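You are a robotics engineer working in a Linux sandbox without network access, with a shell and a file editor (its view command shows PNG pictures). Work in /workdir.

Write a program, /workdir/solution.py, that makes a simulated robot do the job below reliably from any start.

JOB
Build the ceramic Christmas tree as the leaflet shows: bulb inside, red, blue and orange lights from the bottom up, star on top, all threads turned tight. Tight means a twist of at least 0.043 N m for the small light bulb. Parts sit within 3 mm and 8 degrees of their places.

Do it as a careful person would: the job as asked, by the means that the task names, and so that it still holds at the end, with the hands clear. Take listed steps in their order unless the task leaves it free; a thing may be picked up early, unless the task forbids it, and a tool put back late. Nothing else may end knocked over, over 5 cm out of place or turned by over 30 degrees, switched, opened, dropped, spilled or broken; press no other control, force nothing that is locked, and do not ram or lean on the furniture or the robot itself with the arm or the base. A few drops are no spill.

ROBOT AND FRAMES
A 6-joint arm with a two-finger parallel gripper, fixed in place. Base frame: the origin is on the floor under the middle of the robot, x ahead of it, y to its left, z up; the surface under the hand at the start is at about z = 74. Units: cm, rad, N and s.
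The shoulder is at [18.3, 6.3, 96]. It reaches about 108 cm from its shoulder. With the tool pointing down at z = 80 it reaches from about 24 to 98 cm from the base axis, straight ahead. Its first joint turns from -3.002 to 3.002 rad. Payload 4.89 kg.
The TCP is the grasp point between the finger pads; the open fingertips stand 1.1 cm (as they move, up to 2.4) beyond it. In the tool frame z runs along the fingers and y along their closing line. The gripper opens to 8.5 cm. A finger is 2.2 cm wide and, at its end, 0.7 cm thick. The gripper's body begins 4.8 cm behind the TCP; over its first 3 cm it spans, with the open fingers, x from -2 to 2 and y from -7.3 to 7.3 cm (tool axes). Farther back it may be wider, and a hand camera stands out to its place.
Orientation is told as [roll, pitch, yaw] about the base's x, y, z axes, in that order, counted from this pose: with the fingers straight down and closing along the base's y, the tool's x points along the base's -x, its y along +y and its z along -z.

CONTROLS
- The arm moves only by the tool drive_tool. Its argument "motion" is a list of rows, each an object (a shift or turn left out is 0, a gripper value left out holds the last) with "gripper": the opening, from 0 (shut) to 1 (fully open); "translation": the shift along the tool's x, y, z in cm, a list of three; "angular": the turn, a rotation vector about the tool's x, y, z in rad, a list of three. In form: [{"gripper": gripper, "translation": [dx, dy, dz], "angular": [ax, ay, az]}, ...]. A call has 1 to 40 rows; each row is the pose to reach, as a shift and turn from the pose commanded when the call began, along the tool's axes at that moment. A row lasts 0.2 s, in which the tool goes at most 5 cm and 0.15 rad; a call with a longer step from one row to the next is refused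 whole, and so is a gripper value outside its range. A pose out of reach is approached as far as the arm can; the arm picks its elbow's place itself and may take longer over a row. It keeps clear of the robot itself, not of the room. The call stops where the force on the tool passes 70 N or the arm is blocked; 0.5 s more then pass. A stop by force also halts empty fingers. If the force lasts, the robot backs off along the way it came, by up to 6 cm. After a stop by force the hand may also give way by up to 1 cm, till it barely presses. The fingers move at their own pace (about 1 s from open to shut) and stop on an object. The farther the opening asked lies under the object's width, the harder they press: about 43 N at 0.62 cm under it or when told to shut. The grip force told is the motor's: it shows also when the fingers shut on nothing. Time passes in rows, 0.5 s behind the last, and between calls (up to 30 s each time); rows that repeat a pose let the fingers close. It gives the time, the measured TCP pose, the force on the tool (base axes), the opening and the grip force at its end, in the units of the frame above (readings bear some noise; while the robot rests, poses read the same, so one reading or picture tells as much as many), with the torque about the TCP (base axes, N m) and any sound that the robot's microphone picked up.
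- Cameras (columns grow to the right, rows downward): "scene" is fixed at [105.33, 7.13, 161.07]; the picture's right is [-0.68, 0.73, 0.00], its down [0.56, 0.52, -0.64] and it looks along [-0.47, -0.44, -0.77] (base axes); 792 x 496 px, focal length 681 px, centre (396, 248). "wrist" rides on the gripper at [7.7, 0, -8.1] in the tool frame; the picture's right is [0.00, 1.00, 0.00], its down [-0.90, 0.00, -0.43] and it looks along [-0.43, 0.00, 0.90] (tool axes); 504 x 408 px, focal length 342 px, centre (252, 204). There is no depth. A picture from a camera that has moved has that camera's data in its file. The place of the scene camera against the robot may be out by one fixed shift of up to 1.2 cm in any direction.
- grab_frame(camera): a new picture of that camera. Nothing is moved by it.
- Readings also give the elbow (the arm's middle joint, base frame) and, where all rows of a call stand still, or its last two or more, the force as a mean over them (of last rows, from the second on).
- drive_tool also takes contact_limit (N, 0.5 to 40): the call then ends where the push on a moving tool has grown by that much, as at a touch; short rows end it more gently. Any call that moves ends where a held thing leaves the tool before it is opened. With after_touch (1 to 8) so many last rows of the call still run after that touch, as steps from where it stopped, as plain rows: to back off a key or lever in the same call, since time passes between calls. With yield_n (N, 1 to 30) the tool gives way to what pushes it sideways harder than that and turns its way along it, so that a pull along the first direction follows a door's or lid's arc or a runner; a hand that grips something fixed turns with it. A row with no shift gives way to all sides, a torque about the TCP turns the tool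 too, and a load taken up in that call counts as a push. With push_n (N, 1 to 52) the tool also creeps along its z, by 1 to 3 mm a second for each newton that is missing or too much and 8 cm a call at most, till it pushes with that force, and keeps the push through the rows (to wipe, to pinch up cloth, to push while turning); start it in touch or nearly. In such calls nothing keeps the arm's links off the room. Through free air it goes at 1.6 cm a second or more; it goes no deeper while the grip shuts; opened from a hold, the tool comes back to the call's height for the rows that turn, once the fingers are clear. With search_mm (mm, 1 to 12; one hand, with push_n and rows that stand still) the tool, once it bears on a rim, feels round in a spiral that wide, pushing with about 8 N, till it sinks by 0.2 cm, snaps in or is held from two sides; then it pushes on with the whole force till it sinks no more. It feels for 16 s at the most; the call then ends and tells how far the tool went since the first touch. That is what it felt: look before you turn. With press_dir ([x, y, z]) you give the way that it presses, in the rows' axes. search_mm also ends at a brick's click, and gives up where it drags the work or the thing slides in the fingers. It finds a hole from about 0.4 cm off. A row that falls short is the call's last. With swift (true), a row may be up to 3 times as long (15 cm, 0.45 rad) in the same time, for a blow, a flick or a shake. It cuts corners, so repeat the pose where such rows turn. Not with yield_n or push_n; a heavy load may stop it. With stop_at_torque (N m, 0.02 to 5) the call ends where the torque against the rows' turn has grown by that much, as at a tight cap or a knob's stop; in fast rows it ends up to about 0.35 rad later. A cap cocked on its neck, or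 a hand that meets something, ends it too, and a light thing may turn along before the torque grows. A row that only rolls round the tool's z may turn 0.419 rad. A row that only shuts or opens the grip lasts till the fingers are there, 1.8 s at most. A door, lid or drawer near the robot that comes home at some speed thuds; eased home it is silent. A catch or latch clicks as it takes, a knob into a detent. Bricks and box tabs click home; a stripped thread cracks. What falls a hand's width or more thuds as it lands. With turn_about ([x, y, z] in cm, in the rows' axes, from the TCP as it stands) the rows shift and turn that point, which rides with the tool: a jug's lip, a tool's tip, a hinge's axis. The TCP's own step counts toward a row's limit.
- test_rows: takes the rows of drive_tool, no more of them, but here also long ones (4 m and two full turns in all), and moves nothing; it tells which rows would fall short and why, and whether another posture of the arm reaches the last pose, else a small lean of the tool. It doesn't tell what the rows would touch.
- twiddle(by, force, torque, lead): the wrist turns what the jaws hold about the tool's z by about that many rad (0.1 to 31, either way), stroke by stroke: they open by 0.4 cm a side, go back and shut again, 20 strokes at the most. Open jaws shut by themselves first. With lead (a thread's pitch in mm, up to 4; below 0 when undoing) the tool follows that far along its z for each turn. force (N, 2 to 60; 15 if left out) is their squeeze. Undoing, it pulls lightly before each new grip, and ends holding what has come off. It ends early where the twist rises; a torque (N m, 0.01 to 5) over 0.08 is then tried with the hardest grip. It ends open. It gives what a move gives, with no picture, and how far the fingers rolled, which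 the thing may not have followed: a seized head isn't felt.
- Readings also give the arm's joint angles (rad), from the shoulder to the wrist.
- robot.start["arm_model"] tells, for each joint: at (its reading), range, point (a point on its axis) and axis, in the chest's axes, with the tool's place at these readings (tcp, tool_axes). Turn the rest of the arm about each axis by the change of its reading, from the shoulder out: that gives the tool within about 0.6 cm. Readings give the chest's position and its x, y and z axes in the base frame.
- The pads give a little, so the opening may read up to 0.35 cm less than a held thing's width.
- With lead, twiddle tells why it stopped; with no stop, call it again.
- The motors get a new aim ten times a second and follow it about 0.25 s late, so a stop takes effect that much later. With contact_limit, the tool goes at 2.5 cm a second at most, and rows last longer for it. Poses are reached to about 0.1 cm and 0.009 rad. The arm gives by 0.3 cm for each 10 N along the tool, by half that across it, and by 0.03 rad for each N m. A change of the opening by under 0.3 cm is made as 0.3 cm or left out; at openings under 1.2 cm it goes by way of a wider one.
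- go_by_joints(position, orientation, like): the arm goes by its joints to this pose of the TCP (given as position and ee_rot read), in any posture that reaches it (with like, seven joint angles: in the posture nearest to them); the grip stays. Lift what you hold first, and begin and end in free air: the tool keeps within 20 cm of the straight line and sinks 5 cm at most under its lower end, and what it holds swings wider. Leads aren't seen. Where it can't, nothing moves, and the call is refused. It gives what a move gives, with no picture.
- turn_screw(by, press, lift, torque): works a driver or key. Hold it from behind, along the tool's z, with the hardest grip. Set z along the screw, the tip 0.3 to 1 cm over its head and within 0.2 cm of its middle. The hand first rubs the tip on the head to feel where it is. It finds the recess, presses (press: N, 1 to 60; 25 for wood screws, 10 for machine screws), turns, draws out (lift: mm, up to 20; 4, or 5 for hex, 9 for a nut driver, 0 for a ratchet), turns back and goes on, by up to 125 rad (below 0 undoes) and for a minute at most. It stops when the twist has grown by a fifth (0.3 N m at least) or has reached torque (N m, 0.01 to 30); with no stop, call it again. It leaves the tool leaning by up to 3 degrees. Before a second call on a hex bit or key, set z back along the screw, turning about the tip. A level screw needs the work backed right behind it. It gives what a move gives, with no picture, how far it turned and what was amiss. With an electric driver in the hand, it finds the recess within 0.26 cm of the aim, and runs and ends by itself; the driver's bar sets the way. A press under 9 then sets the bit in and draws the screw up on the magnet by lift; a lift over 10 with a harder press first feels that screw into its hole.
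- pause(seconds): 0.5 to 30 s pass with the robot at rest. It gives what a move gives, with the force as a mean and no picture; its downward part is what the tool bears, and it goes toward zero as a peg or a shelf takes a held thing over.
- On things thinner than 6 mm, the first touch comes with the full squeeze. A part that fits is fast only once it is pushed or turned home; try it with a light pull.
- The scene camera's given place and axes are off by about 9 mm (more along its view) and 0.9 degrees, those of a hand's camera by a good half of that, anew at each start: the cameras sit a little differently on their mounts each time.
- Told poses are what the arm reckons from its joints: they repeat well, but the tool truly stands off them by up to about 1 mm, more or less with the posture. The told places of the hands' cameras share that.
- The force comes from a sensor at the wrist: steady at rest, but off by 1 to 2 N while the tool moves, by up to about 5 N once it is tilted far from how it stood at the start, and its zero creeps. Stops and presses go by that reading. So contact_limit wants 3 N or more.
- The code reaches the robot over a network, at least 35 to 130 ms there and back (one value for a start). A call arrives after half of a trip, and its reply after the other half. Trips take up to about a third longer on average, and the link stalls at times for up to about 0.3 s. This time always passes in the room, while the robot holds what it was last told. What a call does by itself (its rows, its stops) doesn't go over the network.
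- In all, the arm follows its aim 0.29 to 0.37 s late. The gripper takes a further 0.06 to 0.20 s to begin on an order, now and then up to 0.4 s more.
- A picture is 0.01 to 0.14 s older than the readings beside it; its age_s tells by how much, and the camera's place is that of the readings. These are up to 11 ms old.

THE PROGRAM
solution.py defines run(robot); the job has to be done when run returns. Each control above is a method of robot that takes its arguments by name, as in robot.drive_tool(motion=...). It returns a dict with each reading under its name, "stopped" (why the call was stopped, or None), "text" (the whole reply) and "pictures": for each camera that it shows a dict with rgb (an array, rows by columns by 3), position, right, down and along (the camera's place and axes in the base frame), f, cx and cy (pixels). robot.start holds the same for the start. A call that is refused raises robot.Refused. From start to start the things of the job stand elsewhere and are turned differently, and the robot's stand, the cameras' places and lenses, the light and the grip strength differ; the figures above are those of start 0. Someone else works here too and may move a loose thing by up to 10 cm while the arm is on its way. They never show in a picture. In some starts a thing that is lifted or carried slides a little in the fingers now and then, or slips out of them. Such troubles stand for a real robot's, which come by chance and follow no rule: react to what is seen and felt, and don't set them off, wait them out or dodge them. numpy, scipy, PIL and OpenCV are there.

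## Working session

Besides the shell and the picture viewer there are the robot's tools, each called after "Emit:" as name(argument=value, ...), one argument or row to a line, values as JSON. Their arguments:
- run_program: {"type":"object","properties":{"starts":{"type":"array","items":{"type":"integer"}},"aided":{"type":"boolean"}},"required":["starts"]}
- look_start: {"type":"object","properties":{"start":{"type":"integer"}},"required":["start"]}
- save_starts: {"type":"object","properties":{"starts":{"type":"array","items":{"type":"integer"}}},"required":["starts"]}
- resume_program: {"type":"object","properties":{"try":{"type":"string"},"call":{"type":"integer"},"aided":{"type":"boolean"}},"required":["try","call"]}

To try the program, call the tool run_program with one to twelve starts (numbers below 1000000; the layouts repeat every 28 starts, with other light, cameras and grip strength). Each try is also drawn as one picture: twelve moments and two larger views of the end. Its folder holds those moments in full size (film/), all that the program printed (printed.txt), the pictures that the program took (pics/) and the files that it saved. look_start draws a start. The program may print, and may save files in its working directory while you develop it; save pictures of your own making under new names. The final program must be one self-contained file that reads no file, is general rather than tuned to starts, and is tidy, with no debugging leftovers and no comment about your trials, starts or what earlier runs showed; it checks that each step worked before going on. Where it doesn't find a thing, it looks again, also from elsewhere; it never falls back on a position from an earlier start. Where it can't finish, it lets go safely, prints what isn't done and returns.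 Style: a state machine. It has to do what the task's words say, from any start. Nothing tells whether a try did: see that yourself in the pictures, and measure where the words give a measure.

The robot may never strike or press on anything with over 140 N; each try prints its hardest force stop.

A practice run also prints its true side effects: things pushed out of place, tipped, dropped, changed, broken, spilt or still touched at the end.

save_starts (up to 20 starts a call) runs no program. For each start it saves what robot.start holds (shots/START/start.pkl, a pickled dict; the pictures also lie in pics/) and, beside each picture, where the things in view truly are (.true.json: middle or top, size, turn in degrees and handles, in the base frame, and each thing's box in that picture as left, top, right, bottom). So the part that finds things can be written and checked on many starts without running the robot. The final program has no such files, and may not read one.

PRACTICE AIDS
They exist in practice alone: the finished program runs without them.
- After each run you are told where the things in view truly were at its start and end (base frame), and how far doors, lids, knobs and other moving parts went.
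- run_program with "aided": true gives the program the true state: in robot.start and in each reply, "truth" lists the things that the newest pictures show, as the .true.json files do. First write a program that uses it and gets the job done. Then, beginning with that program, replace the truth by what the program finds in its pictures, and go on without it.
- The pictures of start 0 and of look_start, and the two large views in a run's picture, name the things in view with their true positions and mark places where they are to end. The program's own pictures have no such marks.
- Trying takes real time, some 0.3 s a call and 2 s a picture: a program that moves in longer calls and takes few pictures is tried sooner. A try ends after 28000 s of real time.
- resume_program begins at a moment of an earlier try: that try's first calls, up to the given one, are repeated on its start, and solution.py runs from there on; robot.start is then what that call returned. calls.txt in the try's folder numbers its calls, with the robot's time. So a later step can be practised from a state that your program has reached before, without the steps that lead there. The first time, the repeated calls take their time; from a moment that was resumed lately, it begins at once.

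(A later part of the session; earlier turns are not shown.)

```bash
cd /workdir; cat src/i_builder.py
```

```text
# ---------------------------------------------------------------------------------------------
# The job
# ---------------------------------------------------------------------------------------------

class Builder:
    """The state machine. Each state is a method that returns the next state."""

    MOST_SETBACKS = 30
    MOST_SETBACKS_IN_A_ROW = 4
    MOST_STEPS = 200

    def __init__(self, robot):
        self.arm = Arm(robot)
        self.world = World()
        self.scout = Scout(self.arm, self.world)
        self.planner = Planner(self.world)
        self.hand = Hand(self.arm, self.world)
        self.site = None        # where the tree is to be built
        self.corrections = collections.Counter()

    def run(self):
        state, setbacks = self.survey, []
        for _ in range(self.MOST_STEPS):
            try:
                log('STATE', state.__name__)
                state = state()
            except (Setback, self.arm.robot.Refused) as trouble:
                print(f"{state.__name__}: {trouble}")
                setbacks.append(len(self.undone()))
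                if (len(setbacks) >= self.MOST_SETBACKS
                        or setbacks.count(setbacks[-1]) >= self.MOST_SETBACKS_IN_A_ROW):
                    break
                state = self.recover
            if state is None:
                print("The tree is built.")
                return
        self.give_up()

    def undone(self):
        world = self.world
        steps = ["bulb screwed tight"] * (not world.bulb_tight)
        steps += ["tree on its foot"] * (not world.tree_on_foot)
        return steps + [f"{seat(Pose(), place).kind.name} (place {place + 1})"
                        for place in range(TOP + 1) if place not in world.fitted]

    def loose(self, kind):
        for thing in self.world.loose:
            if thing.kind is kind:
                return thing
        raise Setback(f"the {kind.name} is not to be seen")

    # -- States ---------------------------------------------------------------------------------

    def survey(self):
        self.scout.survey()
        if self.site is not None and apart(self.world.foot.pose.p, self.site) > 1.5:
            self.site = None
        return self.decide

    def decide(self):
        """Go on with the first step of the leaflet that is not done."""
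        world = self.world
        if not world.tree_on_foot:
            if self.site is None:
                self.site = self.planner.choose_site()
                log('site', self.site, 'foot', world.foot.pose.p)
            if world.perched() and not self.corrections["light"]:
                return self.secure_light
            if self.planner.in_the_way(self.site):
                return self.make_room
            if apart(world.foot.pose.p, self.site) > 1.5:
                return self.move_foot
            if world.bulb is None:
                return self.insert_bulb
            return self.place_tree if world.bulb_tight else self.tighten_bulb
        off_centre = apart(world.tree.pose.p, world.foot.pose.p)
        if off_centre > 0.2 and not world.fitted and self.corrections["tree"] < 2:
            return self.centre_tree
        if len(world.fitted - {TOP}) < len(SOCKETS):
            return self.fit_light
        return self.check if TOP in world.fitted else self.fit_star

    def secure_light(self):
        """Stand a light that leans on something in the board, before it falls into a corner."""
        light = self.world.perched()[0]
        self.corrections["light"] += 1
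        if self.scout.inspect(light) and light in self.world.perched():
            self.park(light)
        return self.decide

    def make_room(self):
        """Stand a light that the tree would hit in the board."""
        lights = self.planner.in_the_way(self.site)
        self.park(max(lights, key=lambda light: self.room_round(light)))
        return self.decide

    def move_foot(self):
        """Bring the foot to where the hand gets at all sides of the tree."""
        world, foot = self.world, self.world.foot
        around = world.around(foot)
        places = [upright(self.site, foot.pose.yaw + spin) for spin in SPINS]
        found = best_hold(holds_for(foot), lambda hold: way_to_pick(foot, hold, around),
                          lambda hold: best_way(places, hold, hold.pose, around, 5.0))
        if found is None:
            self.site = None
            raise Setback("the foot cannot be carried")
        self.hand.pick(foot, found[0])
        world.foot = self.hand.set_down(places)
        world.foot.pose = upright((*world.foot.pose.p[:2], world.table))
        self.scout.inspect_foot()
        return self.decide

    def insert_bulb(self):
        world, bulb = self.world, self.loose(BULB)
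        if not self.scout.inspect(bulb):
            return self.decide
        hole = Hole(world.foot.pose @ (SOCKET_HEIGHT * UP), colour="dark")
        around = world.obstacles([bulb])
        found = best_hold(holds_for(bulb), lambda hold: way_to_pick(bulb, hold, around),
                          lambda hold: way_to_hole(hole, hold, hold.pose, around))
        if found is None:
            self.lay_better(bulb)
            return self.decide
        self.hand.pick(bulb, found[0])
        world.bulb = self.hand.insert(hole)
        self.scout.inspect_foot()
        if world.bulb is None:
            raise Setback("the bulb has not stayed in its socket")
        return self.decide

    def tighten_bulb(self):
        world = self.world
        self.hand.screw_in(world.bulb)
        world.bulb_tight = True
        self.scout.inspect_foot()
        return self.decide

    def place_tree(self):
        world, tree = self.world, self.world.tree
        yaws = [yaw for _, yaw in self.planner.tree_yaws(world.foot.pose.p)] or [0.0]
        self.scout.inspect_tree()
        around, bare = world.obstacles([tree]), world.obstacles([tree, world.foot, world.bulb])
        collar = collar_of(world.foot.pose)
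        found = best_hold(holds_for(tree), lambda hold: way_to_pick(tree, hold, around),
                          lambda hold: way_to_hole(collar, hold, hold.pose, bare))
        if found is None:
            raise Setback("the hand does not get at the tree")
        self.hand.pick(tree, found[0])
        for yaw in yaws:
            collar.yaws = yaw + np.arange(4) * np.pi / 2
            if way_to_hole(collar, found[0], self.arm.load.pose, bare):
                break
        world.tree = self.hand.insert(collar)
        self.scout.inspect_tree()
        log('tree on foot', world.tree.pose.p - world.foot.pose.p, 'tilt %.3f' % world.tree.pose.tilt)
        return self.decide

    def centre_tree(self):
        world, tree = self.world, self.world.tree
        self.corrections["tree"] += 1
        found = best_hold(holds_for(tree), lambda hold: way_to_pick(tree, hold, world.around(tree)))
        if found is not None:
            world.tree = self.hand.nudge(tree, found[0], world.foot.pose @ (SEAT_HEIGHT * UP))
            self.scout.inspect_tree()
            log('tree on foot', world.tree.pose.p - world.foot.pose.p, 'tilt %.3f' % world.tree.pose.tilt)
        return self.decide

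    def fit_light(self):
        world = self.world
        colour = next(colour for place, (colour, _) in enumerate(SOCKETS)
                      if place not in world.fitted)
        light, hold, place = self.planner.next_light(colour)
        if hold is None:
            self.park(light)
        elif self.scout.inspect(light):
            self.hand.pick(light, hold)
            self.hand.insert(hole_of(world.tree.pose, place))
            self.confirm(place)
        return self.decide

    def fit_star(self):
        world, star = self.world, self.loose(STAR)
        self.scout.inspect_tree()
        if len(world.fitted) < len(SOCKETS):
            raise Setback("a light is missing from the tree")
        if not self.scout.inspect(star):
            return self.decide
        self.set_on_top(star)
        return self.decide

    def check(self):
        """Look the finished tree over, and take the hand away."""
        world = self.world
        self.scout.inspect_tree()
        if self.undone():
            raise Setback("a part is missing from the tree")
        star, place = self.scout.inspect_star(), seat(world.tree.pose, TOP)
        askew = max(abs(wrap(star.pose.yaw - place.pose.yaw, np.pi / 2)), star.pose.tilt - 0.05)
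        log('star', star.spot - place.spot, 'askew %.3f tilt %.3f' % (askew, star.pose.tilt))
        if (askew > 0.09 or norm(star.spot - place.spot) > 0.35) and self.corrections["star"] < 2:
            self.corrections["star"] += 1
            world.fitted.discard(TOP)
            world.loose.append(star)
            self.set_on_top(star)
            return self.decide
        self.scout.rise()
        return None

    def recover(self):
        """Free the hand, then look at everything anew."""
        self.put_away()
        return self.survey

    def give_up(self):
        for step in (self.put_away, self.let_go, self.scout.rise):
            try:
                step()
            except (Setback, self.arm.robot.Refused) as trouble:
                print(f"give_up: {trouble}")
        print("Not done: " + (", ".join(self.undone()) or "the last check") + ".")

    # -- Steps that several states share --------------------------------------------------------

    def let_go(self):
        if self.hand.still_holds():
            self.hand.put_back()

    def room_round(self, thing):
        return min(apart(thing.spot, other.spot) for other in self.world.loose + [self.world.foot]
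                   if other is not thing)

    def set_on_top(self, star):
        hole, around = hole_of(self.world.tree.pose, TOP), self.world.obstacles([star])
        found = best_hold(holds_for(star), lambda hold: way_to_pick(star, hold, around),
                          lambda hold: way_to_hole(hole, hold, hold.pose, around))
        if found is None:
            raise Setback("the hand does not get at the star")
        self.hand.pick(star, found[0])
        self.hand.insert(hole)
        self.confirm(TOP)

    def confirm(self, place):
        """See that the part just let go of has stayed in its place."""
        self.world.fitted.add(place)
        if not shows_colour(seat(self.world.tree.pose, place), [self.arm.picture()]):
            raise Setback("a part has not stayed on the tree")

    def board_hole_for(self, hold, held, obstacles):
        """The (way, hole) of the board's best free hole, or (None, None)."""
        tall = [thing.pose.p for thing in (self.world.foot, self.world.tree) if thing is not None]
        holes = sorted(self.planner.free_board_holes(), key=lambda hole: -min(
            [apart(hole.mouth, thing.spot) for thing in self.world.loose]
            + [0.3 * apart(hole.mouth, spot) for spot in tall + [self.site] if spot is not None]))
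        for hole in holes:
            way = way_to_hole(hole, hold, held, obstacles)
            if way is not None:
                return way, hole
        return None, None

    def park(self, light):
        """Stand a light in a hole of the board, from where it is easy to take."""
        if not self.scout.inspect(light):
            return
        around = self.world.obstacles([light])
        found = best_hold(holds_for(light), lambda hold: way_to_pick(light, hold, around),
                          lambda hold: self.board_hole_for(hold, hold.pose, around)[0])
        if found is None and light.lies:
            return self.lay_better(light)
        if found is None:
            raise Setback(f"the hand does not get at a {light.kind.name}")
        self.hand.pick(light, found[0])
        self.stand_in_board()

    def stand_in_board(self):
        world = self.world
        hole = self.board_hole_for(self.hand.hold, self.arm.load.pose, world.obstacles())[1]
        if hole is None:
            raise Setback("the hand does not get at the board")
        light = self.hand.insert(hole)
        light.pose = upright(hole.mouth - light.kind.stem * UP)
        world.loose.append(light)
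        if not shows_colour(light, [self.arm.picture()]):
            raise Setback(f"the {light.kind.name} has not stayed in the board")

    def lay_better(self, thing):
        """Lay a lying part down again where, and so turned that, it can be stood up."""
        around = self.world.obstacles([thing])
        holds = shifting_holds(thing.kind) if thing.lies else []
        found = best_hold(holds, lambda hold: way_to_pick(thing, hold, around))
        if found is None:
            raise Setback(f"the hand does not get at the {thing.kind.name}")
        self.hand.pick(thing, found[0])
        self.lay_down()

    def lay_down(self):
        """Put the part down, the way up that it had, on a free spot where it is easy to take."""
        world, kind, before = self.world, self.arm.load.kind, self.hand.taken_from
        obstacles, middle = world.obstacles(), before @ (kind.spot * UP)
        before = before.shifted((world.table - (before @ kind.surface)[:, 2].min()) * UP)
        for spot in self.planner.resting_spots(kind, middle, self.site):
            places = [before.turned(rotation(turn * UP), middle).shifted((spot - middle) * [1, 1, 0])
                      for turn in SPINS[::2]]
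            places = [place for place in places if easy_to_take(Thing(kind, place), obstacles)]
            if places and best_way(places, self.hand.hold, self.arm.load.pose, obstacles, 5.0):
                world.put(self.hand.set_down(places))
                return
        raise Setback(f"there is no free spot for the {kind.name}")

    def put_away(self):
        """Leave the hand empty and open, with what it held put down safely."""
        arm, hand = self.arm, self.hand
        if hand.still_holds():
            try:
                if arm.load.kind in (BULB, TREE, FOOT):
                    self.world.put(hand.set_down([hand.taken_from]))
                else:
                    self.stand_in_board()
            except Setback as trouble:
                print(f"put_away: {trouble}")
        if hand.still_holds():
            self.lay_down()
        arm.load = None
        if arm.opening < 2.0:
            arm.grip(2.4)


def run(robot):
    Builder(robot).run()
```

```bash
cd /workdir; cat src/g_plan.py src/h_skills.py
```

```text
# ---------------------------------------------------------------------------------------------
# Choosing how to hold a part and where to put the hand
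# ---------------------------------------------------------------------------------------------

SPINS = np.arange(32) * np.pi / 16
FRONT_LEANS = (0.12, 0.25, 0.4, 0.6)
LEANS = {"light": (0.4, 0.6, 0.8, 1.0), "star": (0.0, 0.2, 0.4, 0.6, 0.8),
         "tree": (0.0, 0.2, 0.4, 0.6, 0.8, 0.95, 1.1, 1.2), "foot": (0.0, 0.15, 0.3, 0.45, 0.6),
         "bulb": (0.0, 0.3, 0.6), "lying": (0.7, 0.85, 1.0, 1.15)}
SHIFTING_LEANS = (0.7, 1.0, 1.3, 1.57, 1.9, 2.3, -1.15, -1.57, -1.9, -2.3)  # of a part that stays lying


class Hold:
    """A way to hold a part. `lean` is the angle between its axis and the hand's.

    The part sits so far out on the pads that they reach no lower than it has room for. A light
    may instead be held at the pads' `front` edge, which keeps the fingers off the branches, and
    a part that lies in a tight spot in one `corner` of them (-1 or 1), or at their very ends,
    so that the hand can be `tipped` to a side.
    """

    def __init__(self, kind, lean, lying=False, front=False, corner=0, tipped=False):
        self.kind, self.lean, self.lying, self.tipped = kind, lean, lying, tipped
        self.opening = kind.width + (2.0 if kind is TREE else 0.6 if corner or tipped else 1.0)
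        slant, room = lean, kind.room
        if lying:
            slant = lean - np.copysign(np.pi / 2, lean)
            room = (kind.width / 2 - 0.16) * (0.5 if tipped else 1.0)
        inset = min(1.0, room / (1.1 * abs(np.sin(slant)) + np.cos(slant)))
        across = 1.1 * (1 - inset) * np.sign(slant)
        if front:
            across, inset = 0.5 * lean - 0.5, 0.55
        if corner:
            across, inset = 0.75 * corner, min(room, 0.55)
        self.contact = np.array([across, 0.0, fingertip(kind.width) - inset])
        self.grip_at = kind.grip_at + 0.15 * lying
        self.pose = Pose(self.contact) @ Pose(self.grip_at * UP, hand_axes(0.0, lean)).inverse()

    def depth(self, held, hole):
        """How deep the part can go into a hole before the pads are near its rim."""
        tip = fingertip(self.kind.width)
        edge = held.inverse() @ line([-1.1, 0.0, tip], [1.1, 0.0, tip], 0.1)
        return np.min(edge[norm(edge[:, :2]) < hole.rim, 2] - 0.2, initial=self.kind.stem)

    def spins(self, pose):
        """The poses that this part has to the hand, all of which look the same."""
        if self.lying:
            angles = bearing(-np.sign(self.lean) * UP @ pose.R) + np.array(
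                [-0.16, -0.11, 0.11, 0.16] if self.tipped else [0.0])
        else:
            angles = (0.0, np.pi) if self.kind is STAR else SPINS
        return [pose @ upright((0.0, 0.0, 0.0), angle) for angle in angles]


class Hole:
    """Where a part goes in."""

    def __init__(self, mouth, radius=None, colour=None, rim=3.0, yaws=SPINS, rise=3.4):
        self.mouth = mouth
        self.radius = radius    # if it shows as a dark dot
        self.colour = colour    # of what is round it, if it is known by that
        self.rim = rim          # how far out the pads have to stay above the mouth
        self.yaws = yaws        # how the part may be turned in it
        self.rise = rise        # from how far above its place the part goes straight down


class Way:
    """A hand pose with a free, straight way between it and `hand` shifted by `exit`."""

    def __init__(self, place, hand, exit, worth):
        self.place, self.hand, self.exit, self.worth = place, hand, exit, worth

    @property
    def hover(self):
        return self.hand.shifted(self.exit)


def best_way(places, hold, held, obstacles, rise, slanted=False):
    """The roomiest way for the hand with the part, `held` so, at one of these poses; or None."""
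    ways = [Way(place, place @ held.inverse(), rise * UP, 0.0) for place in places]
    if slanted:
        ways += [Way(way.place, way.hand, rise * (UP - 0.8 * way.hand.axis * [1, 1, 0]), -0.05)
                 for way in ways]
    gaps, load = np.full(len(ways), 0.9), Thing(hold.kind, held)
    for share in (0.0, 1.0, 0.15, 0.3, 0.5, 0.75):
        poses = [way.hand.shifted(share * way.exit) for way in ways]
        found = obstacles.gaps(poses, hold.opening, load if share * rise > 2.2 else None)
        gaps = np.minimum(gaps, found + (0.3 if share == 0.0 else 0.0))
        keep = (found > 0.14) & (Posture(poses).spare > 0.4)
        ways, gaps = [way for way, good in zip(ways, keep) if good], gaps[keep]
        if not ways:
            return None
    posture = Posture([way.hover for way in ways])
    for way, worth in zip(ways, gaps + 0.05 * np.minimum(posture.spare, 5.0)
                          - 0.04 * np.abs(posture.roll)):
        way.worth += worth
    return max(ways, key=lambda way: way.worth)


def way_to_pick(thing, hold, obstacles):
    return best_way(hold.spins(thing.pose), hold, hold.pose, obstacles, 5.5, slanted=True)


def way_to_hole(hole, hold, held, obstacles):
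    """The best way to put the part upright into a hole."""
    places = [upright(hole.mouth - hold.depth(held, hole) * UP, yaw) for yaw in hole.yaws]
    return best_way(places, hold, held, obstacles, hole.rise)


def holds_for(thing):
    """The holds with which a part can be taken as it is and then stood upright."""
    name = "lying" if thing.lies else thing.kind.name.split()[-1]
    holds = [Hold(thing.kind, lean, front=True) for lean in FRONT_LEANS if name == "light"]
    return holds + [Hold(thing.kind, lean, thing.lies) for lean in LEANS[name]]


def shifting_holds(kind):
    """The holds with which a lying part can be taken and laid down elsewhere."""
    holds = [Hold(kind, lean, True) for lean in SHIFTING_LEANS]
    for lean in (np.pi / 2, -np.pi / 2):
        holds += [Hold(kind, lean, True, corner=corner) for corner in (-1, 1)]
        holds += [Hold(kind, lean * share, True, tipped=True) for share in (0.8, 1.0, 1.2)]
    return holds


def lean_worth(hold):
    """A moderate lean lets the camera see the end of a light and keeps the pads well on it."""
    best = np.copysign(0.8, hold.lean) if hold.lying else 0.3 if hold.kind in LIGHTS.values() else 0.0
    return -0.45 * abs(hold.lean - best)


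def best_hold(holds, *way_finders):
    """The hold for which all these functions find the best ways, with its worth; or None."""
    best = None
    for hold in holds:
        worths = []
        for find in way_finders:
            way = find(hold)
            if way is None:
                break
            worths.append(way.worth)
        else:
            worth = min(worths) + 0.2 * np.mean(worths) + lean_worth(hold)
            if best is None or worth > best[1]:
                best = hold, worth
    return best


def easy_to_take(thing, obstacles):
    """Whether the hand has ample room to take a part so that it can be stood upright."""
    way = way_to_pick(thing, holds_for(thing)[1], obstacles)
    return way is not None and way.worth > 0.5 and abs(Posture([way.hand]).roll[0]) < 2.0


def collar_of(foot, yaws=SPINS):
    """The collar on the foot, which the tree goes over."""
    return Hole(foot @ ((SEAT_HEIGHT + TREE.stem) * UP), yaws=yaws, rise=8.0)


def hole_of(tree, place):
    """The hole at a numbered place of the tree. The star stands in line with two red lights."""
    if place == TOP:
        return Hole(tree @ (TREE_HEIGHT * UP), yaws=tree.yaw + np.arange(4) * np.pi / 2)
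    mouth = tree @ SOCKETS[place][1]
    return Hole(mouth, SOCKET_RADIUS, rim=0.5,
                yaws=bearing(tree.p - mouth) + np.linspace(-0.3, 0.3, 7))


class Planner:
    """Judges places and orders before the arm is sent there."""

    CLEARING = 11.6     # loose parts this near the tree's axis are in its way

    def __init__(self, world):
        self.world = world

    def fixed(self, *extra):
        """Obstacles as they will be once the parts have been taken from where they are."""
        world = self.world
        lights = [thing for thing in world.loose if thing.kind is not STAR]
        return world.obstacles(lights + [world.foot, world.tree, world.bulb], extra)

    def tree_worth(self, pose):
        """How well the hand gets at the worst place of a tree that stands so; None if not."""
        tree, worst = Thing(TREE, pose), np.inf
        places = sorted(range(TOP + 1), key=lambda place: -apart(seat(pose, place).spot, ARM_BASE))
        obstacles = self.fixed(tree)
        for place in places:
            found = best_hold(holds_for(seat(pose, place))[:4], lambda hold: way_to_hole(
                hole_of(pose, place), hold, hold.pose, obstacles))
            if found is None:
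                return None
            worst = min(worst, found[1])
        return worst

    def tree_yaws(self, site):
        """Yaws (within a quarter turn) at which a tree on this site can be finished, best first."""
        yaws = np.arange(6) * np.pi / 12
        worths = [self.tree_worth(upright(site + SEAT_HEIGHT * UP, yaw)) for yaw in yaws]
        return sorted(((worth, yaw) for worth, yaw in zip(worths, yaws) if worth is not None),
                      reverse=True)

    def can_screw(self, site):
        """Whether the upright hand can turn freely over a bulb in a foot on this site."""
        world = self.world
        outward = bearing(site - ARM_BASE)
        hands = [Pose(site + height * UP, hand_axes(outward + turn))
                 for height in (8.5, 14.0) for turn in np.linspace(-2.4, 2.4, 13)]
        obstacles = world.obstacles([world.foot, world.bulb])
        return obstacles.gaps(hands, 4.0).min() > 0.6 and Posture(hands).spare.min() > 1.0

    def in_the_way(self, site):
        return [thing for thing in self.world.loose if thing.kind in LIGHTS.values()
                and apart(thing.spot, site) < self.CLEARING]

    def choose_site(self):
        """Where the tree is to be built: where the foot stands, unless that is out of reach."""
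        world = self.world
        here = world.foot.pose.p
        lights = [thing for thing in world.loose if thing.kind in LIGHTS.values()]
        spots = world.free_spots(FOOT_RADIUS + 2.0, lights + [world.foot, world.bulb])
        tall = np.vstack([thing.surface for thing in world.things() if thing.kind in (STAR, TREE)])
        spots = spots[cKDTree(tall[:, :2]).query(spots[:, :2])[0] > TREE_RADIUS + 3.0]
        spots = spots[(apart(spots, ARM_BASE) < 84.0) & (apart(spots, here) > 2.5)]
        costs = apart(spots, here) + [3.0 * len(self.in_the_way(spot)) for spot in spots]
        tried = []
        for site in [here, *spots[np.argsort(costs)]]:
            if len(tried) > 40 or any(apart(site, other) < 2.5 for other in tried):
                continue
            tried.append(site)
            if self.can_screw(site):
                yaws = self.tree_yaws(site)
                if len(yaws) >= 2 and yaws[0][0] > 0.6:
                    return site.copy()
        raise Setback("there is no place at which the hand gets at all sides of the tree")

    def resting_spots(self, kind, near, site):
        """Free spots to put a part down on, the handiest first."""
        world = self.world
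        spots = world.free_spots(11.0 if kind.weight else 4.5)
        if site is not None and kind is not FOOT:
            spots = spots[apart(spots, site) > (21.0 if kind is TREE else 15.0)]
        costs = (np.abs(apart(spots, ARM_BASE) - 60.0) + 0.3 * apart(spots, near)
                 + 2.0 * np.maximum(24.0 - world.fence.depth(spots), 0.0)
                 + 2.0 * np.maximum(9.0 - depth_within(world.corners, spots), 0.0))
        return spots[np.argsort(costs)][:90:3]

    def free_board_holes(self):
        world = self.world
        return [Hole(mouth, BOARD_HOLE_RADIUS) for mouth in world.board.pose @ BOARD_HOLES
                if all(apart(mouth, thing.spot) > 2.5 for thing in world.loose)]

    def next_light(self, colour):
        """(light, hold, place) for the next light of a colour; hold and place may be None."""
        world = self.world
        lights = [thing for thing in world.loose if thing.kind is LIGHTS[colour]]
        places = [place for place, socket in enumerate(SOCKETS)
                  if socket[0] == colour and place not in world.fitted]
        if len(lights) < len(places):
            raise Setback(f"a {colour} light is not to be seen")
        holds, everything = holds_for(seat(world.tree.pose, places[0])), world.obstacles()
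        to_socket = {place: {hold: way_to_hole(hole_of(world.tree.pose, place), hold, hold.pose,
                                               everything) for hold in holds} for place in places}
        table = {}
        for light in lights:
            around = world.obstacles([light])
            to_light = {hold: None if light.lies else way_to_pick(light, hold, around)
                        for hold in holds}
            for place in places:
                table[light, place] = best_hold(holds, to_light.get, to_socket[place].get)
        order = max(itertools.permutations(lights, len(places)), key=lambda order: sum(
            -5.0 if table[pair] is None else table[pair][1] for pair in zip(order, places)))
        pairs = [pair for pair in zip(order, places) if table[pair] is not None]
        if not pairs:
            return order[0], None, None
        light, place = max(pairs, key=lambda pair: table[pair][1])
        return light, table[light, place][0], place


# ---------------------------------------------------------------------------------------------
# Handling parts
# ---------------------------------------------------------------------------------------------

TIGHT = 0.065       # N m, half as much again as the bulb needs
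THREAD_PITCH = 2.5  # mm
THREAD_TURN = 2 * np.pi * 10.0 * (THREAD_LENGTH - BULB.stem) / THREAD_PITCH
MISSES = np.vstack([np.zeros((2, 3)), ring(0.17, 0.0, 4), ring(0.36, 0.0, 7)])  # aims, in turn


class Hand:
    """Takes parts, carries them and puts them down or in."""

    def __init__(self, arm, world):
        self.arm, self.world = arm, world
        self.hold = None
        self.taken_from = None      # the pose that the part in the fingers had
        self.taken_so = None        # and how it sat in them at first

    @property
    def part(self):
        """The pose of the part in the fingers."""
        return self.arm.pose @ self.arm.load.pose

    def still_holds(self):
        load = self.arm.load
        return load is not None and abs(self.arm.opening - load.kind.width) < 0.28

    def place_exactly(self, goal):
        """The arm stops up to a millimetre off, so go on till it is nearer."""
        self.arm.move(goal, 1.0)
        for _ in range(5):
            error = goal.p - self.arm.pose.p
            if norm(error * [1.0, 1.0, 0.4]) < 0.06:
                break
            self.arm.shift(0.7 * error)

    def grasp(self, thing, hold):
        """Close the fingers on a part; returns the way by which they came."""
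        arm, world, kind = self.arm, self.world, thing.kind
        way = way_to_pick(thing, hold, world.around(thing))
        if way is None:
            raise Setback(f"the hand does not get at the {kind.name}")
        arm.travel(way.hover, world.obstacles(), hold.opening)
        if kind is not TREE:
            thing.pose = way.place
        way.hand = way.hand.shifted(self.last_look(thing))
        self.place_exactly(way.hand.shifted(way.exit * 0.75))
        if arm.move(way.hand, 0.45, touch=5.0):
            if norm(arm.pose.p - way.hand.p) > 0.45:
                raise Setback(f"the fingers met something on the way to the {kind.name}")
            arm.shift(0.12 * UP)
        arm.grip(kind.squeeze)
        held = arm.pose.inverse() @ thing.pose
        held.p[1] -= (held @ (hold.grip_at * UP))[1]
        arm.load, self.hold = Thing(kind, held), hold
        self.taken_from, self.taken_so = thing.pose, held
        if not self.still_holds():
            arm.load = None
            raise Setback(f"the fingers did not close on the {kind.name}")
        world.remove(thing)
        return way

    def pick(self, thing, hold):
        arm, way = self.arm, self.grasp(thing, hold)
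        if not thing.lies:
            arm.shift(1.3 * thing.pose.axis, 0.5)
        if thing.kind is TREE:
            self.look_at_load()
            if self.part.p[2] < thing.pose.p[2] + 0.7:
                self.world.put(self.put_back())
                raise Setback("the tree slides in the fingers")
        arm.move(Pose(way.hover.p, arm.aim), 1.0)
        if not self.still_holds():
            raise Setback(f"the {thing.kind.name} did not come along")

    def put_back(self):
        """Lower the part till something bears it, and let go."""
        self.arm.shift((self.world.table - 0.6 - self.part.p[2]) * UP, 0.2, touch=self.arm.load.kind.firm)
        return self.let_go(5.0 * UP)

    def nudge(self, thing, hold, goal):
        """Lift a standing part a little, and set it down at a point close by."""
        arm = self.arm
        self.grasp(thing, hold)
        arm.shift(0.6 * UP, 0.3)
        self.place_exactly(Pose(arm.pose.p + (goal - self.part.p) * [1.0, 1.0, 0.0], arm.aim))
        self.press(goal[2], thing.kind.firm)
        return self.let_go(5.0 * UP)

    def last_look(self, thing):
        """See that a part is still there just before the grasp; returns how far off it is."""
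        picture, kind = self.arm.picture(), thing.kind
        if not picture.shows(thing.grip_point, 12):
            return np.zeros(3)
        pose, share = fit_shape(kind.outline, thing.pose, [picture],
                                (0.15, 0.15, 0.02, 0.02, 0.02, 1e-3), 8.0, Pose(thing.grip_point))
        shift = pose @ (kind.grip_at * UP) - thing.grip_point
        if share < 0.35 or norm(shift) > 0.5:
            raise Setback(f"the {kind.name} is not where it was")
        thing.pose = thing.pose.shifted(shift)
        return shift

    def look_at_load(self):
        """See whether the part still sits in the fingers as it was taken; returns the picture."""
        arm, load = self.arm, self.arm.load
        if not self.still_holds():
            raise Setback(f"the {load.kind.name} has left the fingers")
        picture = arm.picture()
        load.pose = arm.pose.inverse() @ measure_held(
            load.kind, arm.pose @ self.taken_so, self.part, arm.pose, picture)
        return picture

    def press(self, height, force, pace=0.15):
        """Lower the part straight down to where it should bear; False if nothing bears it."""
        arm, reached = self.arm, np.inf
        while arm.shift((height - 0.55 - self.part.p[2]) * UP, pace, touch=force):
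            if self.part.p[2] > reached - 0.08 or self.part.p[2] < height + 0.15:
                return True
            reached = self.part.p[2]
            arm.shift(0.25 * UP, 0.25)
        return False

    def hover_over(self, hole):
        """Bring the part upright over a hole; returns the way in and where the mouth is seen."""
        arm, world, kind = self.arm, self.world, self.arm.load.kind
        obstacles = world.obstacles()
        below = world.obstacles([world.foot, world.bulb]) if kind is TREE else obstacles
        for _ in range(4):
            way = way_to_hole(hole, self.hold, arm.load.pose, below)
            if way is None:
                raise Setback(f"the hand does not get at the place for the {kind.name}")
            arm.travel(way.hover, obstacles)
            mouth = find_hole(self.look_at_load(), hole)
            askew = norm(rotation_vector(self.part.R @ way.place.R.T)[:3 if kind is STAR else 2])
            if askew < 0.06 and norm(self.part.p - way.place.p - way.exit) < 0.5:
                return way, mouth
        raise Setback(f"the {kind.name} does not keep still in the fingers")

    def insert(self, hole):
        """Put the part into a hole, feeling round for it if need be, and let go."""
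        arm, kind = self.arm, self.arm.load.kind
        for miss in MISSES:
            way, mouth = self.hover_over(hole)
            depth = self.hold.depth(arm.load.pose, hole)
            over = Pose(arm.pose.p + mouth + miss + 0.6 * UP - self.part.p, arm.aim)
            if kind is TREE and arm.move(over, 0.45, touch=kind.weight):
                arm.move(way.hover, 1.0)
                raise Setback("the tree met something on its way down")
            self.place_exactly(over)
            borne = self.press(mouth[2] - depth, kind.firm)
            sunk = mouth[2] - self.part.p[2]
            log('insert', kind.name, 'lean', self.hold.lean, 'miss', miss[:2], 'sunk %.2f/%.2f' % (sunk, depth), 'now', (self.part.p - mouth)[:2], 'tilt %.2f' % self.part.tilt, 'F', arm.force)
            if borne and sunk > (0.25 if kind is BULB else depth - 0.35):
                return self.let_go(min(hole.rise, 5.0) * UP)
            arm.shift((way.hover.p[2] - arm.pose.p[2]) * UP, 0.6)
            if not borne:
                break
        raise Setback(f"the {kind.name} does not go into its place")

    def set_down(self, places):
        """Put the part down so that it has one of these poses."""
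        arm, kind, obstacles = self.arm, self.arm.load.kind, self.world.obstacles()
        way = best_way(places, self.hold, arm.load.pose, obstacles, 5.0)
        if way is None:
            raise Setback(f"the hand does not get at the place for the {kind.name}")
        arm.travel(way.hover, obstacles)
        height = way.place.p[2]
        if not arm.shift((height + 0.9 - self.part.p[2]) * UP, 0.45, touch=kind.firm):
            self.press(height, kind.firm)
        log('set_down', kind.name, self.part.p - way.place.p, 'tilt %.2f' % self.part.tilt, 'F', arm.force)
        if self.part.p[2] > height + (2.5 if kind is TREE else 1.5):
            arm.move(way.hover, 1.0)
            raise Setback(f"the {kind.name} met something on its way down")
        return self.let_go(5.0 * UP)

    def let_go(self, exit):
        """Open the fingers and draw them off the part, which is returned as it was left."""
        arm = self.arm
        thing = Thing(arm.load.kind, self.part)
        arm.grip(self.hold.opening)
        arm.load = None
        top = Pose(arm.pose.p + exit, arm.aim)
        goals = [top.shifted(-step * top.axis * [1.0, 1.0, 0.0]) for step in np.arange(0, 6, 0.5)]
        arm.move(goals[np.argmax(Posture(goals).spare > 0.1)], 1.0)
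        return thing

    def screw_in(self, bulb):
        """Turn the bulb in its socket till the twist rises; if that is early, till it does twice."""
        arm, world = self.arm, self.world
        hold = Hold(BULB, 0.0)
        hand = Pose(bulb.grip_point + hold.contact[2] * UP,
                    hand_axes(bearing(bulb.pose.p - ARM_BASE)))
        arm.travel(hand.shifted(5.0 * UP), world.obstacles(), 4.0)
        if not shows_colour(bulb, [arm.picture()]):
            raise Setback("the bulb is not in its socket")
        self.place_exactly(hand.shifted(3.5 * UP))
        if arm.move(hand, 0.45, touch=5.0):
            raise Setback("the fingers met something on the way to the bulb")
        rolled, stiff, tight = 0.0, False, False
        for _ in range(9):
            reply = arm.note(arm.robot.twiddle(by=6.0, force=15.0, torque=TIGHT, lead=THREAD_PITCH))
            rolled += abs(reply["fingers rolled"])
            was_stiff, stiff = stiff, "twist" in (reply["stopped"] or "")
            tight = stiff and (was_stiff or rolled > 0.85 * THREAD_TURN)
            log('twiddle', reply["fingers rolled"], reply["stopped"], arm.pose.p - hand.p, reply["ft_torque"])
            if tight or (reply["stopped"] and not stiff):
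                break
        arm.grip(4.0)
        arm.move(Pose(hand.p + 5.0 * UP, arm.aim), 1.0)
        if not tight:
            raise Setback("the bulb does not get tight")
```

```bash
cd /workdir; cat src/f_world.py
```

```text
# ---------------------------------------------------------------------------------------------
# What stands where
# ---------------------------------------------------------------------------------------------

TABLE_HEIGHT = 74.0     # a first guess; it is measured on the board
TALLEST = 30.0          # nothing on the table is taller
REACH = 110.0
TOP = len(SOCKETS)      # the star's place, numbered after the sockets


def seat(tree, place):
    """The kind of part that belongs at a numbered place on the tree, and its pose there."""
    if place == TOP:
        return Thing(STAR, tree @ Pose((TREE_HEIGHT - STAR.stem) * UP))
    colour, socket = SOCKETS[place]
    return Thing(LIGHTS[colour], tree @ Pose(socket - LIGHTS[colour].stem * UP))


class World:
    """What is known of the table and the things on it."""

    def __init__(self):
        self.table = TABLE_HEIGHT
        self.corners = None     # of the table top
        self.stand = (ARM_BASE + ring(25.0, 0.0))[:, :2]    # round the room that the robot takes
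        self.fence = None
        self.leaflet = self.board = self.foot = self.tree = None
        self.blocks = []
        self.loose = []         # lights, bulb and star that are not built in
        self.bulb = None        # the bulb, once it is in its socket
        self.bulb_tight = False
        self.fitted = set()     # the places on the tree that have their part

    @property
    def tree_on_foot(self):
        return self.tree is not None and self.tree.pose.p[2] > self.table + SEAT_HEIGHT / 2

    def things(self):
        things = [self.leaflet, self.board, self.foot, self.tree, self.bulb]
        if self.tree is not None:
            things += [seat(self.tree.pose, place) for place in self.fitted]
        return [thing for thing in things + self.blocks + self.loose if thing is not None]

    def remove(self, thing):
        self.loose = [other for other in self.loose if other is not thing]
        self.foot, self.tree, self.bulb = (None if other is thing else other
                                           for other in (self.foot, self.tree, self.bulb))

    def put(self, thing):
        if thing.kind is FOOT:
            self.foot = thing
        elif thing.kind is TREE:
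            self.tree = thing
        else:
            self.loose.append(thing)

    def obstacles(self, without=(), extra=()):
        things = [thing for thing in self.things() if thing not in without] + list(extra)
        return Obstacles(np.vstack([thing.surface for thing in things]), self.table, self.fence)

    def around(self, thing):
        """The obstacles for taking a thing: all but itself and what is inside it."""
        inside = thing.kind is FOOT or (thing.kind is TREE and self.tree_on_foot)
        return self.obstacles([thing, self.foot, self.bulb] if inside else [thing])

    def headroom(self):
        """Obstacles for as long as the places of the things are not known."""
        return Obstacles(ARM_BASE[None], self.table + TALLEST - 2.5, self.fence)

    def on_table(self, points, margin=0.0):
        return depth_within(self.corners, points) > margin

    def free_spots(self, radius, without=()):
        """Points of the table top that have this much free room round them."""
        spots = np.stack(np.meshgrid(*map(np.arange, self.corners.min(0), self.corners.max(0),
                                          (1.5, 1.5)), [self.table]), -1).reshape(-1, 3)
        taken = np.vstack([thing.surface for thing in self.things() if thing not in without])
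        free = cKDTree(taken[:, :2]).query(spots[:, :2])[0] > radius
        return spots[free & self.on_table(spots, radius + 1.0)]

    def trace_table(self, pictures):
        everywhere = ARM_BASE[:2] + 1.25 * REACH * np.array([[-0.5, -1.0], [1.0, 1.0]])
        corners = Chart(pictures, self.table, everywhere).outline()
        if corners is None or len(corners) < 3:
            raise Setback("the table is not in view")
        self.corners = corners
        self.draw_fence()

    def draw_fence(self):
        """Walls may stand anywhere but over the table and between its front and the robot."""
        hull = ConvexHull(self.corners)
        lengths = norm(np.diff(self.corners[hull.simplices], axis=1))[:, 0]
        front = hull.equations[np.argmax(lengths * (hull.equations @ [*ARM_BASE[:2], 1.0] > 0))]
        edge = self.corners[self.corners @ front[:2] + front[2] > -10.0]
        self.fence = Fence(self.corners, np.vstack([edge, self.stand]))

    def settled(self, kind, pose):
        """A measured pose, put right by the fact that the part stands or lies on something."""
        spot = pose @ (kind.spot * UP)
        if pose.tilt < 0.3 and pose.p[2] < self.table + 0.45:
            return upright((spot[0], spot[1], self.table), pose.yaw)
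        if pose.tilt < 0.2 and self.in_hole(Thing(kind, pose)):
            return upright((spot[0], spot[1], self.table + WOOD_HEIGHT - kind.stem), pose.yaw)
        if kind is not STAR and pose.tilt > 1.2 and spot[2] < self.table + kind.width:
            flat = pose.turned(swing(pose.axis, pose.axis * [1.0, 1.0, kind is not BULB]), spot)
            return flat.shifted((self.table + kind.width / 2 - spot[2]) * UP)
        return pose

    def in_hole(self, thing):
        """Whether the stem of a small part is in a hole of the board or of a block."""
        mouths = [*(self.board.pose @ BOARD_HOLES),
                  *(block.pose @ (WOOD_HEIGHT * UP) for block in self.blocks)]
        return norm(np.array(mouths) - thing.pose @ (thing.kind.stem * UP)).min() < 0.45

    def perched(self):
        """Lights that lean on something, and may fall at a touch."""
        return [thing for thing in self.loose if thing.kind in LIGHTS.values()
                and 0.1 < thing.pose.tilt < 0.9 and not self.in_hole(thing)]

    def find_loose(self, pictures, kinds=SMALL_KINDS):
        """The small parts that two or more of the pictures show on or just over the table."""
        found, sheet = [], cKDTree(self.leaflet.pose @ LEAFLET_FACE)
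        for kind in kinds:
            for place, views in triangulate(kind, pictures, self.table, self.table + 7.0):
                if (not self.on_table(place) or sheet.query(place)[0] < 0.9
                        or any(norm(place - other.spot) < 1.1 for other in found)):
                    continue
                pose, share = measure_small(kind, place, views, self.table)
                if share > (0.65 if kind in LIGHTS.values() else 0.55):
                    found.append(Thing(kind, self.settled(kind, pose)))
        return found


def in_frame(pose, points):
    """Which points the hand camera shows well from this tool pose, with the fingers open."""
    local = (pose @ WRIST_CAMERA).inverse() @ points
    across, down = np.abs(local[:, 0]) / local[:, 2], local[:, 1] / local[:, 2]
    return ((local[:, 2] > 0) & (norm(local) < 66.0) & (across < 0.68) & (down > -0.54)
            & ((down < 0.12) | ((across < 0.28) & (down < 0.5))))


def look_at(target, distance, heading, lean):
    """The tool pose from which the hand camera has the target just above the fingers."""
    camera = Pose(R=hand_axes(heading, lean)) @ WRIST_CAMERA
    return Pose(target - camera @ (distance * unit([0.0, -0.1, 1.0])), hand_axes(heading, lean))


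class Scout:
    """Takes the pictures from which the world is known."""

    def __init__(self, arm, world):
        self.arm, self.world = arm, world
        self.chance = np.random.default_rng(1)      # so that each new look is from elsewhere
        self.calibrated = False

    def leave_start(self):
        """Trace the table from afar, and draw the arm in from wherever a wall may be."""
        arm, world = self.arm, self.world
        scene = arm.scene_picture()
        arm.scene_camera.balance([scene])
        world.trace_table([scene])
        arm.move(self.place_above(arm.aim), 2.5)
        parts = np.vstack([arm.pose.p, Posture([arm.pose]).links[0]])
        world.stand = np.vstack([world.stand, *(parts[:, None] + ring(8.0, 0.0, 8))[..., :2]])
        world.draw_fence()

    def place_above(self, axes):
        """A pose over everything on the table, drawn in as far as reach and walls ask for."""
        here, inward = self.arm.pose.p, -level(Posture([self.arm.pose]).pan[0])
        top = np.r_[here[:2], max(here[2], self.world.table + TALLEST + 5.0)]
        goals = [Pose(top + step * inward, axes)
                 for step in np.arange(0.0, max(apart(here, ARM_BASE) - 32.0, 1.0), 2.0)]
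        gaps = self.world.headroom().gaps(goals, FULL_OPENING)
        return goals[np.argmax(np.minimum(gaps, 1.5) + np.minimum(Posture(goals).spare, 1.0))]

    def rise(self):
        """Go up to above everything on the table."""
        arm, world = self.arm, self.world
        if arm.pose.p[2] > world.table + TALLEST + 4.5:
            return
        goal = self.place_above(hand_axes(bearing(arm.pose.p - ARM_BASE)))
        if world.board is None or find_path(arm.pose, goal, world.obstacles(), arm.opening) is None:
            arm.move(self.place_above(arm.aim), 0.5, touch=10.0)
        else:
            arm.travel(goal, world.obstacles())

    def sweep(self):
        """Pictures from above that show each part of the table from several sides."""
        arm, world = self.arm, self.world
        scene, pictures, poses = arm.scene_picture(), [], []
        for _ in range(14):
            whole = cv2.boxPoints(cv2.minAreaRect(np.float32(world.corners))).astype(float)
            spots = np.c_[self.chance.uniform(whole.min(0), whole.max(0), (900, 2)),
                          np.full(900, world.table)]
            spots = spots[(depth_within(whole, spots) > 0.0) & (apart(spots, ARM_BASE) < REACH)]
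            options = [Pose(spot + (TALLEST + self.chance.uniform(4.0, 11.0)) * UP, hand_axes(
                bearing(spot - ARM_BASE) + self.chance.uniform(-2.0, 2.0),
                self.chance.uniform(-0.4, 0.3))) for spot in spots]
            spots[::4, 2] += TREE_HEIGHT
            counts = sum((in_frame(pose, spots) for pose in poses), np.zeros(len(spots), int))
            worth = np.interp(counts, [0, 1, 2, 3], [1.0, 1.0, 0.5, 0.0]) / len(spots)
            worth[~world.on_table(spots, -3.0)] *= 5.0      # corners that have not been traced
            obstacles, here = world.headroom(), station(arm.pose)
            options = [pose for pose, gap in zip(options, obstacles.gaps(options, FULL_OPENING))
                       if gap > 2.9 and all(apart((pose @ WRIST_CAMERA).p, picture.pose.p) > 14.0
                                            for picture in pictures)]
            gains = [worth @ in_frame(pose, spots) for pose in options]
            if not options or max(gains) < 0.035:
                break
            pose = max(zip(options, gains), key=lambda option: option[1] * (
                1.0 - 0.003 * effort(station(option[0]), here)))[0]
            if not arm.try_travel(pose, obstacles, FULL_OPENING):
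                continue
            poses.append(pose)
            pictures.append(arm.picture())
            if not self.calibrated:
                arm.camera.balance(pictures)
                world.trace_table([scene] + pictures)
        return scene, pictures

    def circle(self, target, distance, count, radius=1.5, variety=0.6, obstacles=None):
        """Pictures of a thing of this radius from sides that are `variety` rad apart."""
        arm, obstacles = self.arm, obstacles or self.world.obstacles()
        ranges = self.chance.uniform(1.0, 1.9, 700)
        options = [look_at(target, distance * factor, self.chance.uniform(-np.pi, np.pi),
                           self.chance.uniform(-0.45, 0.6)) for factor in ranges]
        eyes = np.array([(pose @ WRIST_CAMERA).p for pose in options])
        usable = obstacles.gaps(options, FULL_OPENING, raised=2.5) > 2.0
        usable[usable] = obstacles.in_sight(eyes[usable], target, radius)
        options = [pose for pose, good in zip(options, usable) if good]
        if len(options) < count:
            raise Setback("no place to look from")
        stations, sights = np.array([station(pose) for pose in options]), eyes[usable] - target
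        drawback = 0.4 * ranges[usable]
        drawback += np.maximum(angle_between(sights, UP) - 0.75, 0.0)
        novelty, chosen = np.full(len(options), variety), []
        for _ in range(count):
            last = stations[chosen[-1]] if chosen else station(arm.pose)
            chosen.append(np.argmax(novelty - drawback - 0.003 * effort(stations, last)))
            turn = np.abs(stations[:, 3] - stations[chosen[-1], 3]) if count > 4 else 0.0
            novelty = np.minimum(novelty, angle_between(sights, sights[chosen[-1]]) + 0.25 * turn)
        pictures = []
        while chosen:
            chosen.sort(key=lambda index: -effort(stations[index], station(arm.pose)))
            if arm.try_travel(options[chosen.pop()], obstacles, FULL_OPENING):
                pictures.append(arm.picture())
        if len(pictures) < max(count - 1, 2):
            raise Setback("no free way to a place to look from")
        return pictures

    def survey(self):
        """Find everything anew."""
        world = self.world
        if world.corners is None:
            self.leave_start()
        self.rise()
        scene, pictures = self.sweep()
        rough = self.find(TREE, Chart([scene] + pictures, world.table, world.corners), [0.0])
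        pictures += self.circle(rough.pose.p + 10.0 * UP, 32.0, 2, obstacles=world.headroom())
        self.find_large(Chart(pictures, world.table, world.corners))
        if not self.calibrated:
            pictures += self.calibrate()
        for thing in [world.leaflet] + world.blocks:
            thing.pose = measure_flat(thing, pictures, 1.5 * ON_TABLE, 9.0)[0]
        world.board.pose = measure_board(world.board.pose, pictures)[0]
        world.loose = world.find_loose(pictures)
        if world.tree_on_foot:
            world.loose = [thing for thing in world.loose if thing.kind is not BULB]
            self.inspect_tree()
        else:
            world.fitted = set()
            self.inspect_foot()

    @staticmethod
    def find(kind, chart, yaws, avoid=()):
        pose, score = chart.search(kind, yaws, avoid)
        if score < (0.3 if kind in (TREE, LEAFLET) else 0.5):
            raise Setback(f"the {kind.name} is not to be seen")
        return Thing(kind, pose)

    def find_large(self, chart):
        world = self.world
        rough = self.find(TREE, chart, [0.0]).pose.p
        views = [picture for picture in chart.pictures if picture.shows(rough + 8.0 * UP)]
        heights = [world.table] + [world.table + SEAT_HEIGHT] * world.bulb_tight
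        pose, count = measure_tree(rough, heights, views)
        if count < 7:
            raise Setback("the tree is not to be seen standing")
        world.tree = Thing(TREE, pose)
        world.leaflet = self.find(LEAFLET, chart, np.arange(0.0, 2 * np.pi, 0.04))
        if not world.tree_on_foot:
            world.foot = self.find(FOOT, chart, [0.0])
        elif apart(world.foot.pose.p, pose.p) > 3.5:
            world.foot.pose = upright((*pose.p[:2], world.table))
        board = self.find(BOARD, chart, np.arange(0.0, np.pi, 0.06))
        world.board, world.blocks = board, []
        avoid = [(board.pose @ [x, 0.0, 0.0], 9.0) for x in (-2.0, 2.0)]
        for _ in range(2):
            pose, score = chart.search(BLOCK, np.arange(0.0, np.pi / 2, 0.13), avoid)
            world.blocks += [Thing(BLOCK, pose)] * int(score > 0.5)
            avoid.append((pose.p, 5.5))

    def calibrate(self):
        """Learn how the hand camera sits, and the height of the table, from the board."""
        world, camera = self.world, self.arm.camera
        unknown = [Thing(STAR, block.pose.shifted(0.8 * UP)) for block in world.blocks]
        pictures = self.circle(world.board.pose @ (WOOD_HEIGHT * UP), 22.0, 7, variety=1.5,
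                               obstacles=world.obstacles(extra=unknown))
        pose, self.calibrated = calibrate(camera, world.board.pose, pictures)
        if not self.calibrated:
            camera.mount = Pose()
            raise Setback("the holes of the board do not fit the pictures")
        for thing in [world.leaflet, world.foot] + world.blocks:
            thing.pose.p[2] = pose.p[2]
        world.board.pose, world.table = pose, pose.p[2]
        return pictures

    def inspect(self, thing):
        """Measure a loose part, and its neighbours, from near by; False if it has moved."""
        world, before = self.world, thing.spot
        others = [other for other in world.loose + [world.bulb] if other not in (None, thing)]
        fresh = [seen for seen in world.find_loose(self.circle(before, 17.0, 2, 3.2, 0.55))
                 if not any(other.kind is seen.kind and norm(other.spot - seen.spot) < 1.2
                            for other in others)]
        same = min((seen for seen in fresh if seen.kind is thing.kind), default=None,
                   key=lambda seen: norm(seen.spot - before))
        if same is None:
            raise Setback(f"the {thing.kind.name} is not where it was")
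        thing.pose = same.pose
        world.loose += [seen for seen in fresh if seen is not same and seen.kind is not BULB]
        return norm(thing.spot - before) < 1.0

    def inspect_foot(self):
        """Measure the foot, and see whether the bulb is in its socket."""
        world = self.world
        pictures = self.circle(world.foot.pose @ (SOCKET_HEIGHT * UP), 20.0, 3, radius=5.5)
        for reach in (14.0, 5.0):
            world.foot.pose, share = measure_flat(world.foot, pictures, reach=reach)
        if share < 0.5:
            raise Setback("the foot is not where it was")
        if socket_is_empty(world.foot.pose, pictures):
            world.bulb, world.bulb_tight = None, False
        else:
            depth = THREAD_LENGTH if world.bulb_tight else BULB.stem
            world.bulb = Thing(BULB, world.foot.pose @ Pose((SOCKET_HEIGHT - depth) * UP))
            world.loose = [thing for thing in world.loose if thing.kind is not BULB]

    def inspect_star(self):
        """Measure the star on the top of the tree."""
        place = seat(self.world.tree.pose, TOP)
        pose, share = measure_small(STAR, place.spot, self.circle(place.spot, 17.0, 2, 4.0, 0.7),
                                    place.pose.p[2])
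        if share < 0.5:
            raise Setback("the star is not on the tree")
        return Thing(STAR, pose)

    def inspect_tree(self):
        """Measure the tree, and see which of its places have their part."""
        world = self.world
        known = world.tree.pose
        pictures = self.circle(known @ (12.0 * UP), 27.0, 4 if world.tree_on_foot else 2,
                               radius=19.0, variety=0.9)
        pose, count = measure_tree(known.p, [known.p[2]], pictures, 1.5)
        if count < 3 * len(pictures):
            raise Setback("the tree is not where it was")
        quarters = np.round(wrap(known.yaw - pose.yaw) / (np.pi / 2))
        world.tree.pose = pose @ upright((0.0, 0.0, 0.0), quarters * np.pi / 2)
        if world.tree_on_foot:
            bare = Obstacles(world.tree.surface, world.table, world.fence)
            for place in range(TOP + 1):
                part = seat(world.tree.pose, place)
                views = [picture for picture in pictures if picture.shows(part.spot, 20)
                         and bare.in_sight(picture.pose.p, part.spot, 0.7)[0]]
                if views and shows_colour(part, views):
                    world.fitted.add(place)
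                elif views:
                    world.fitted.discard(place)
```

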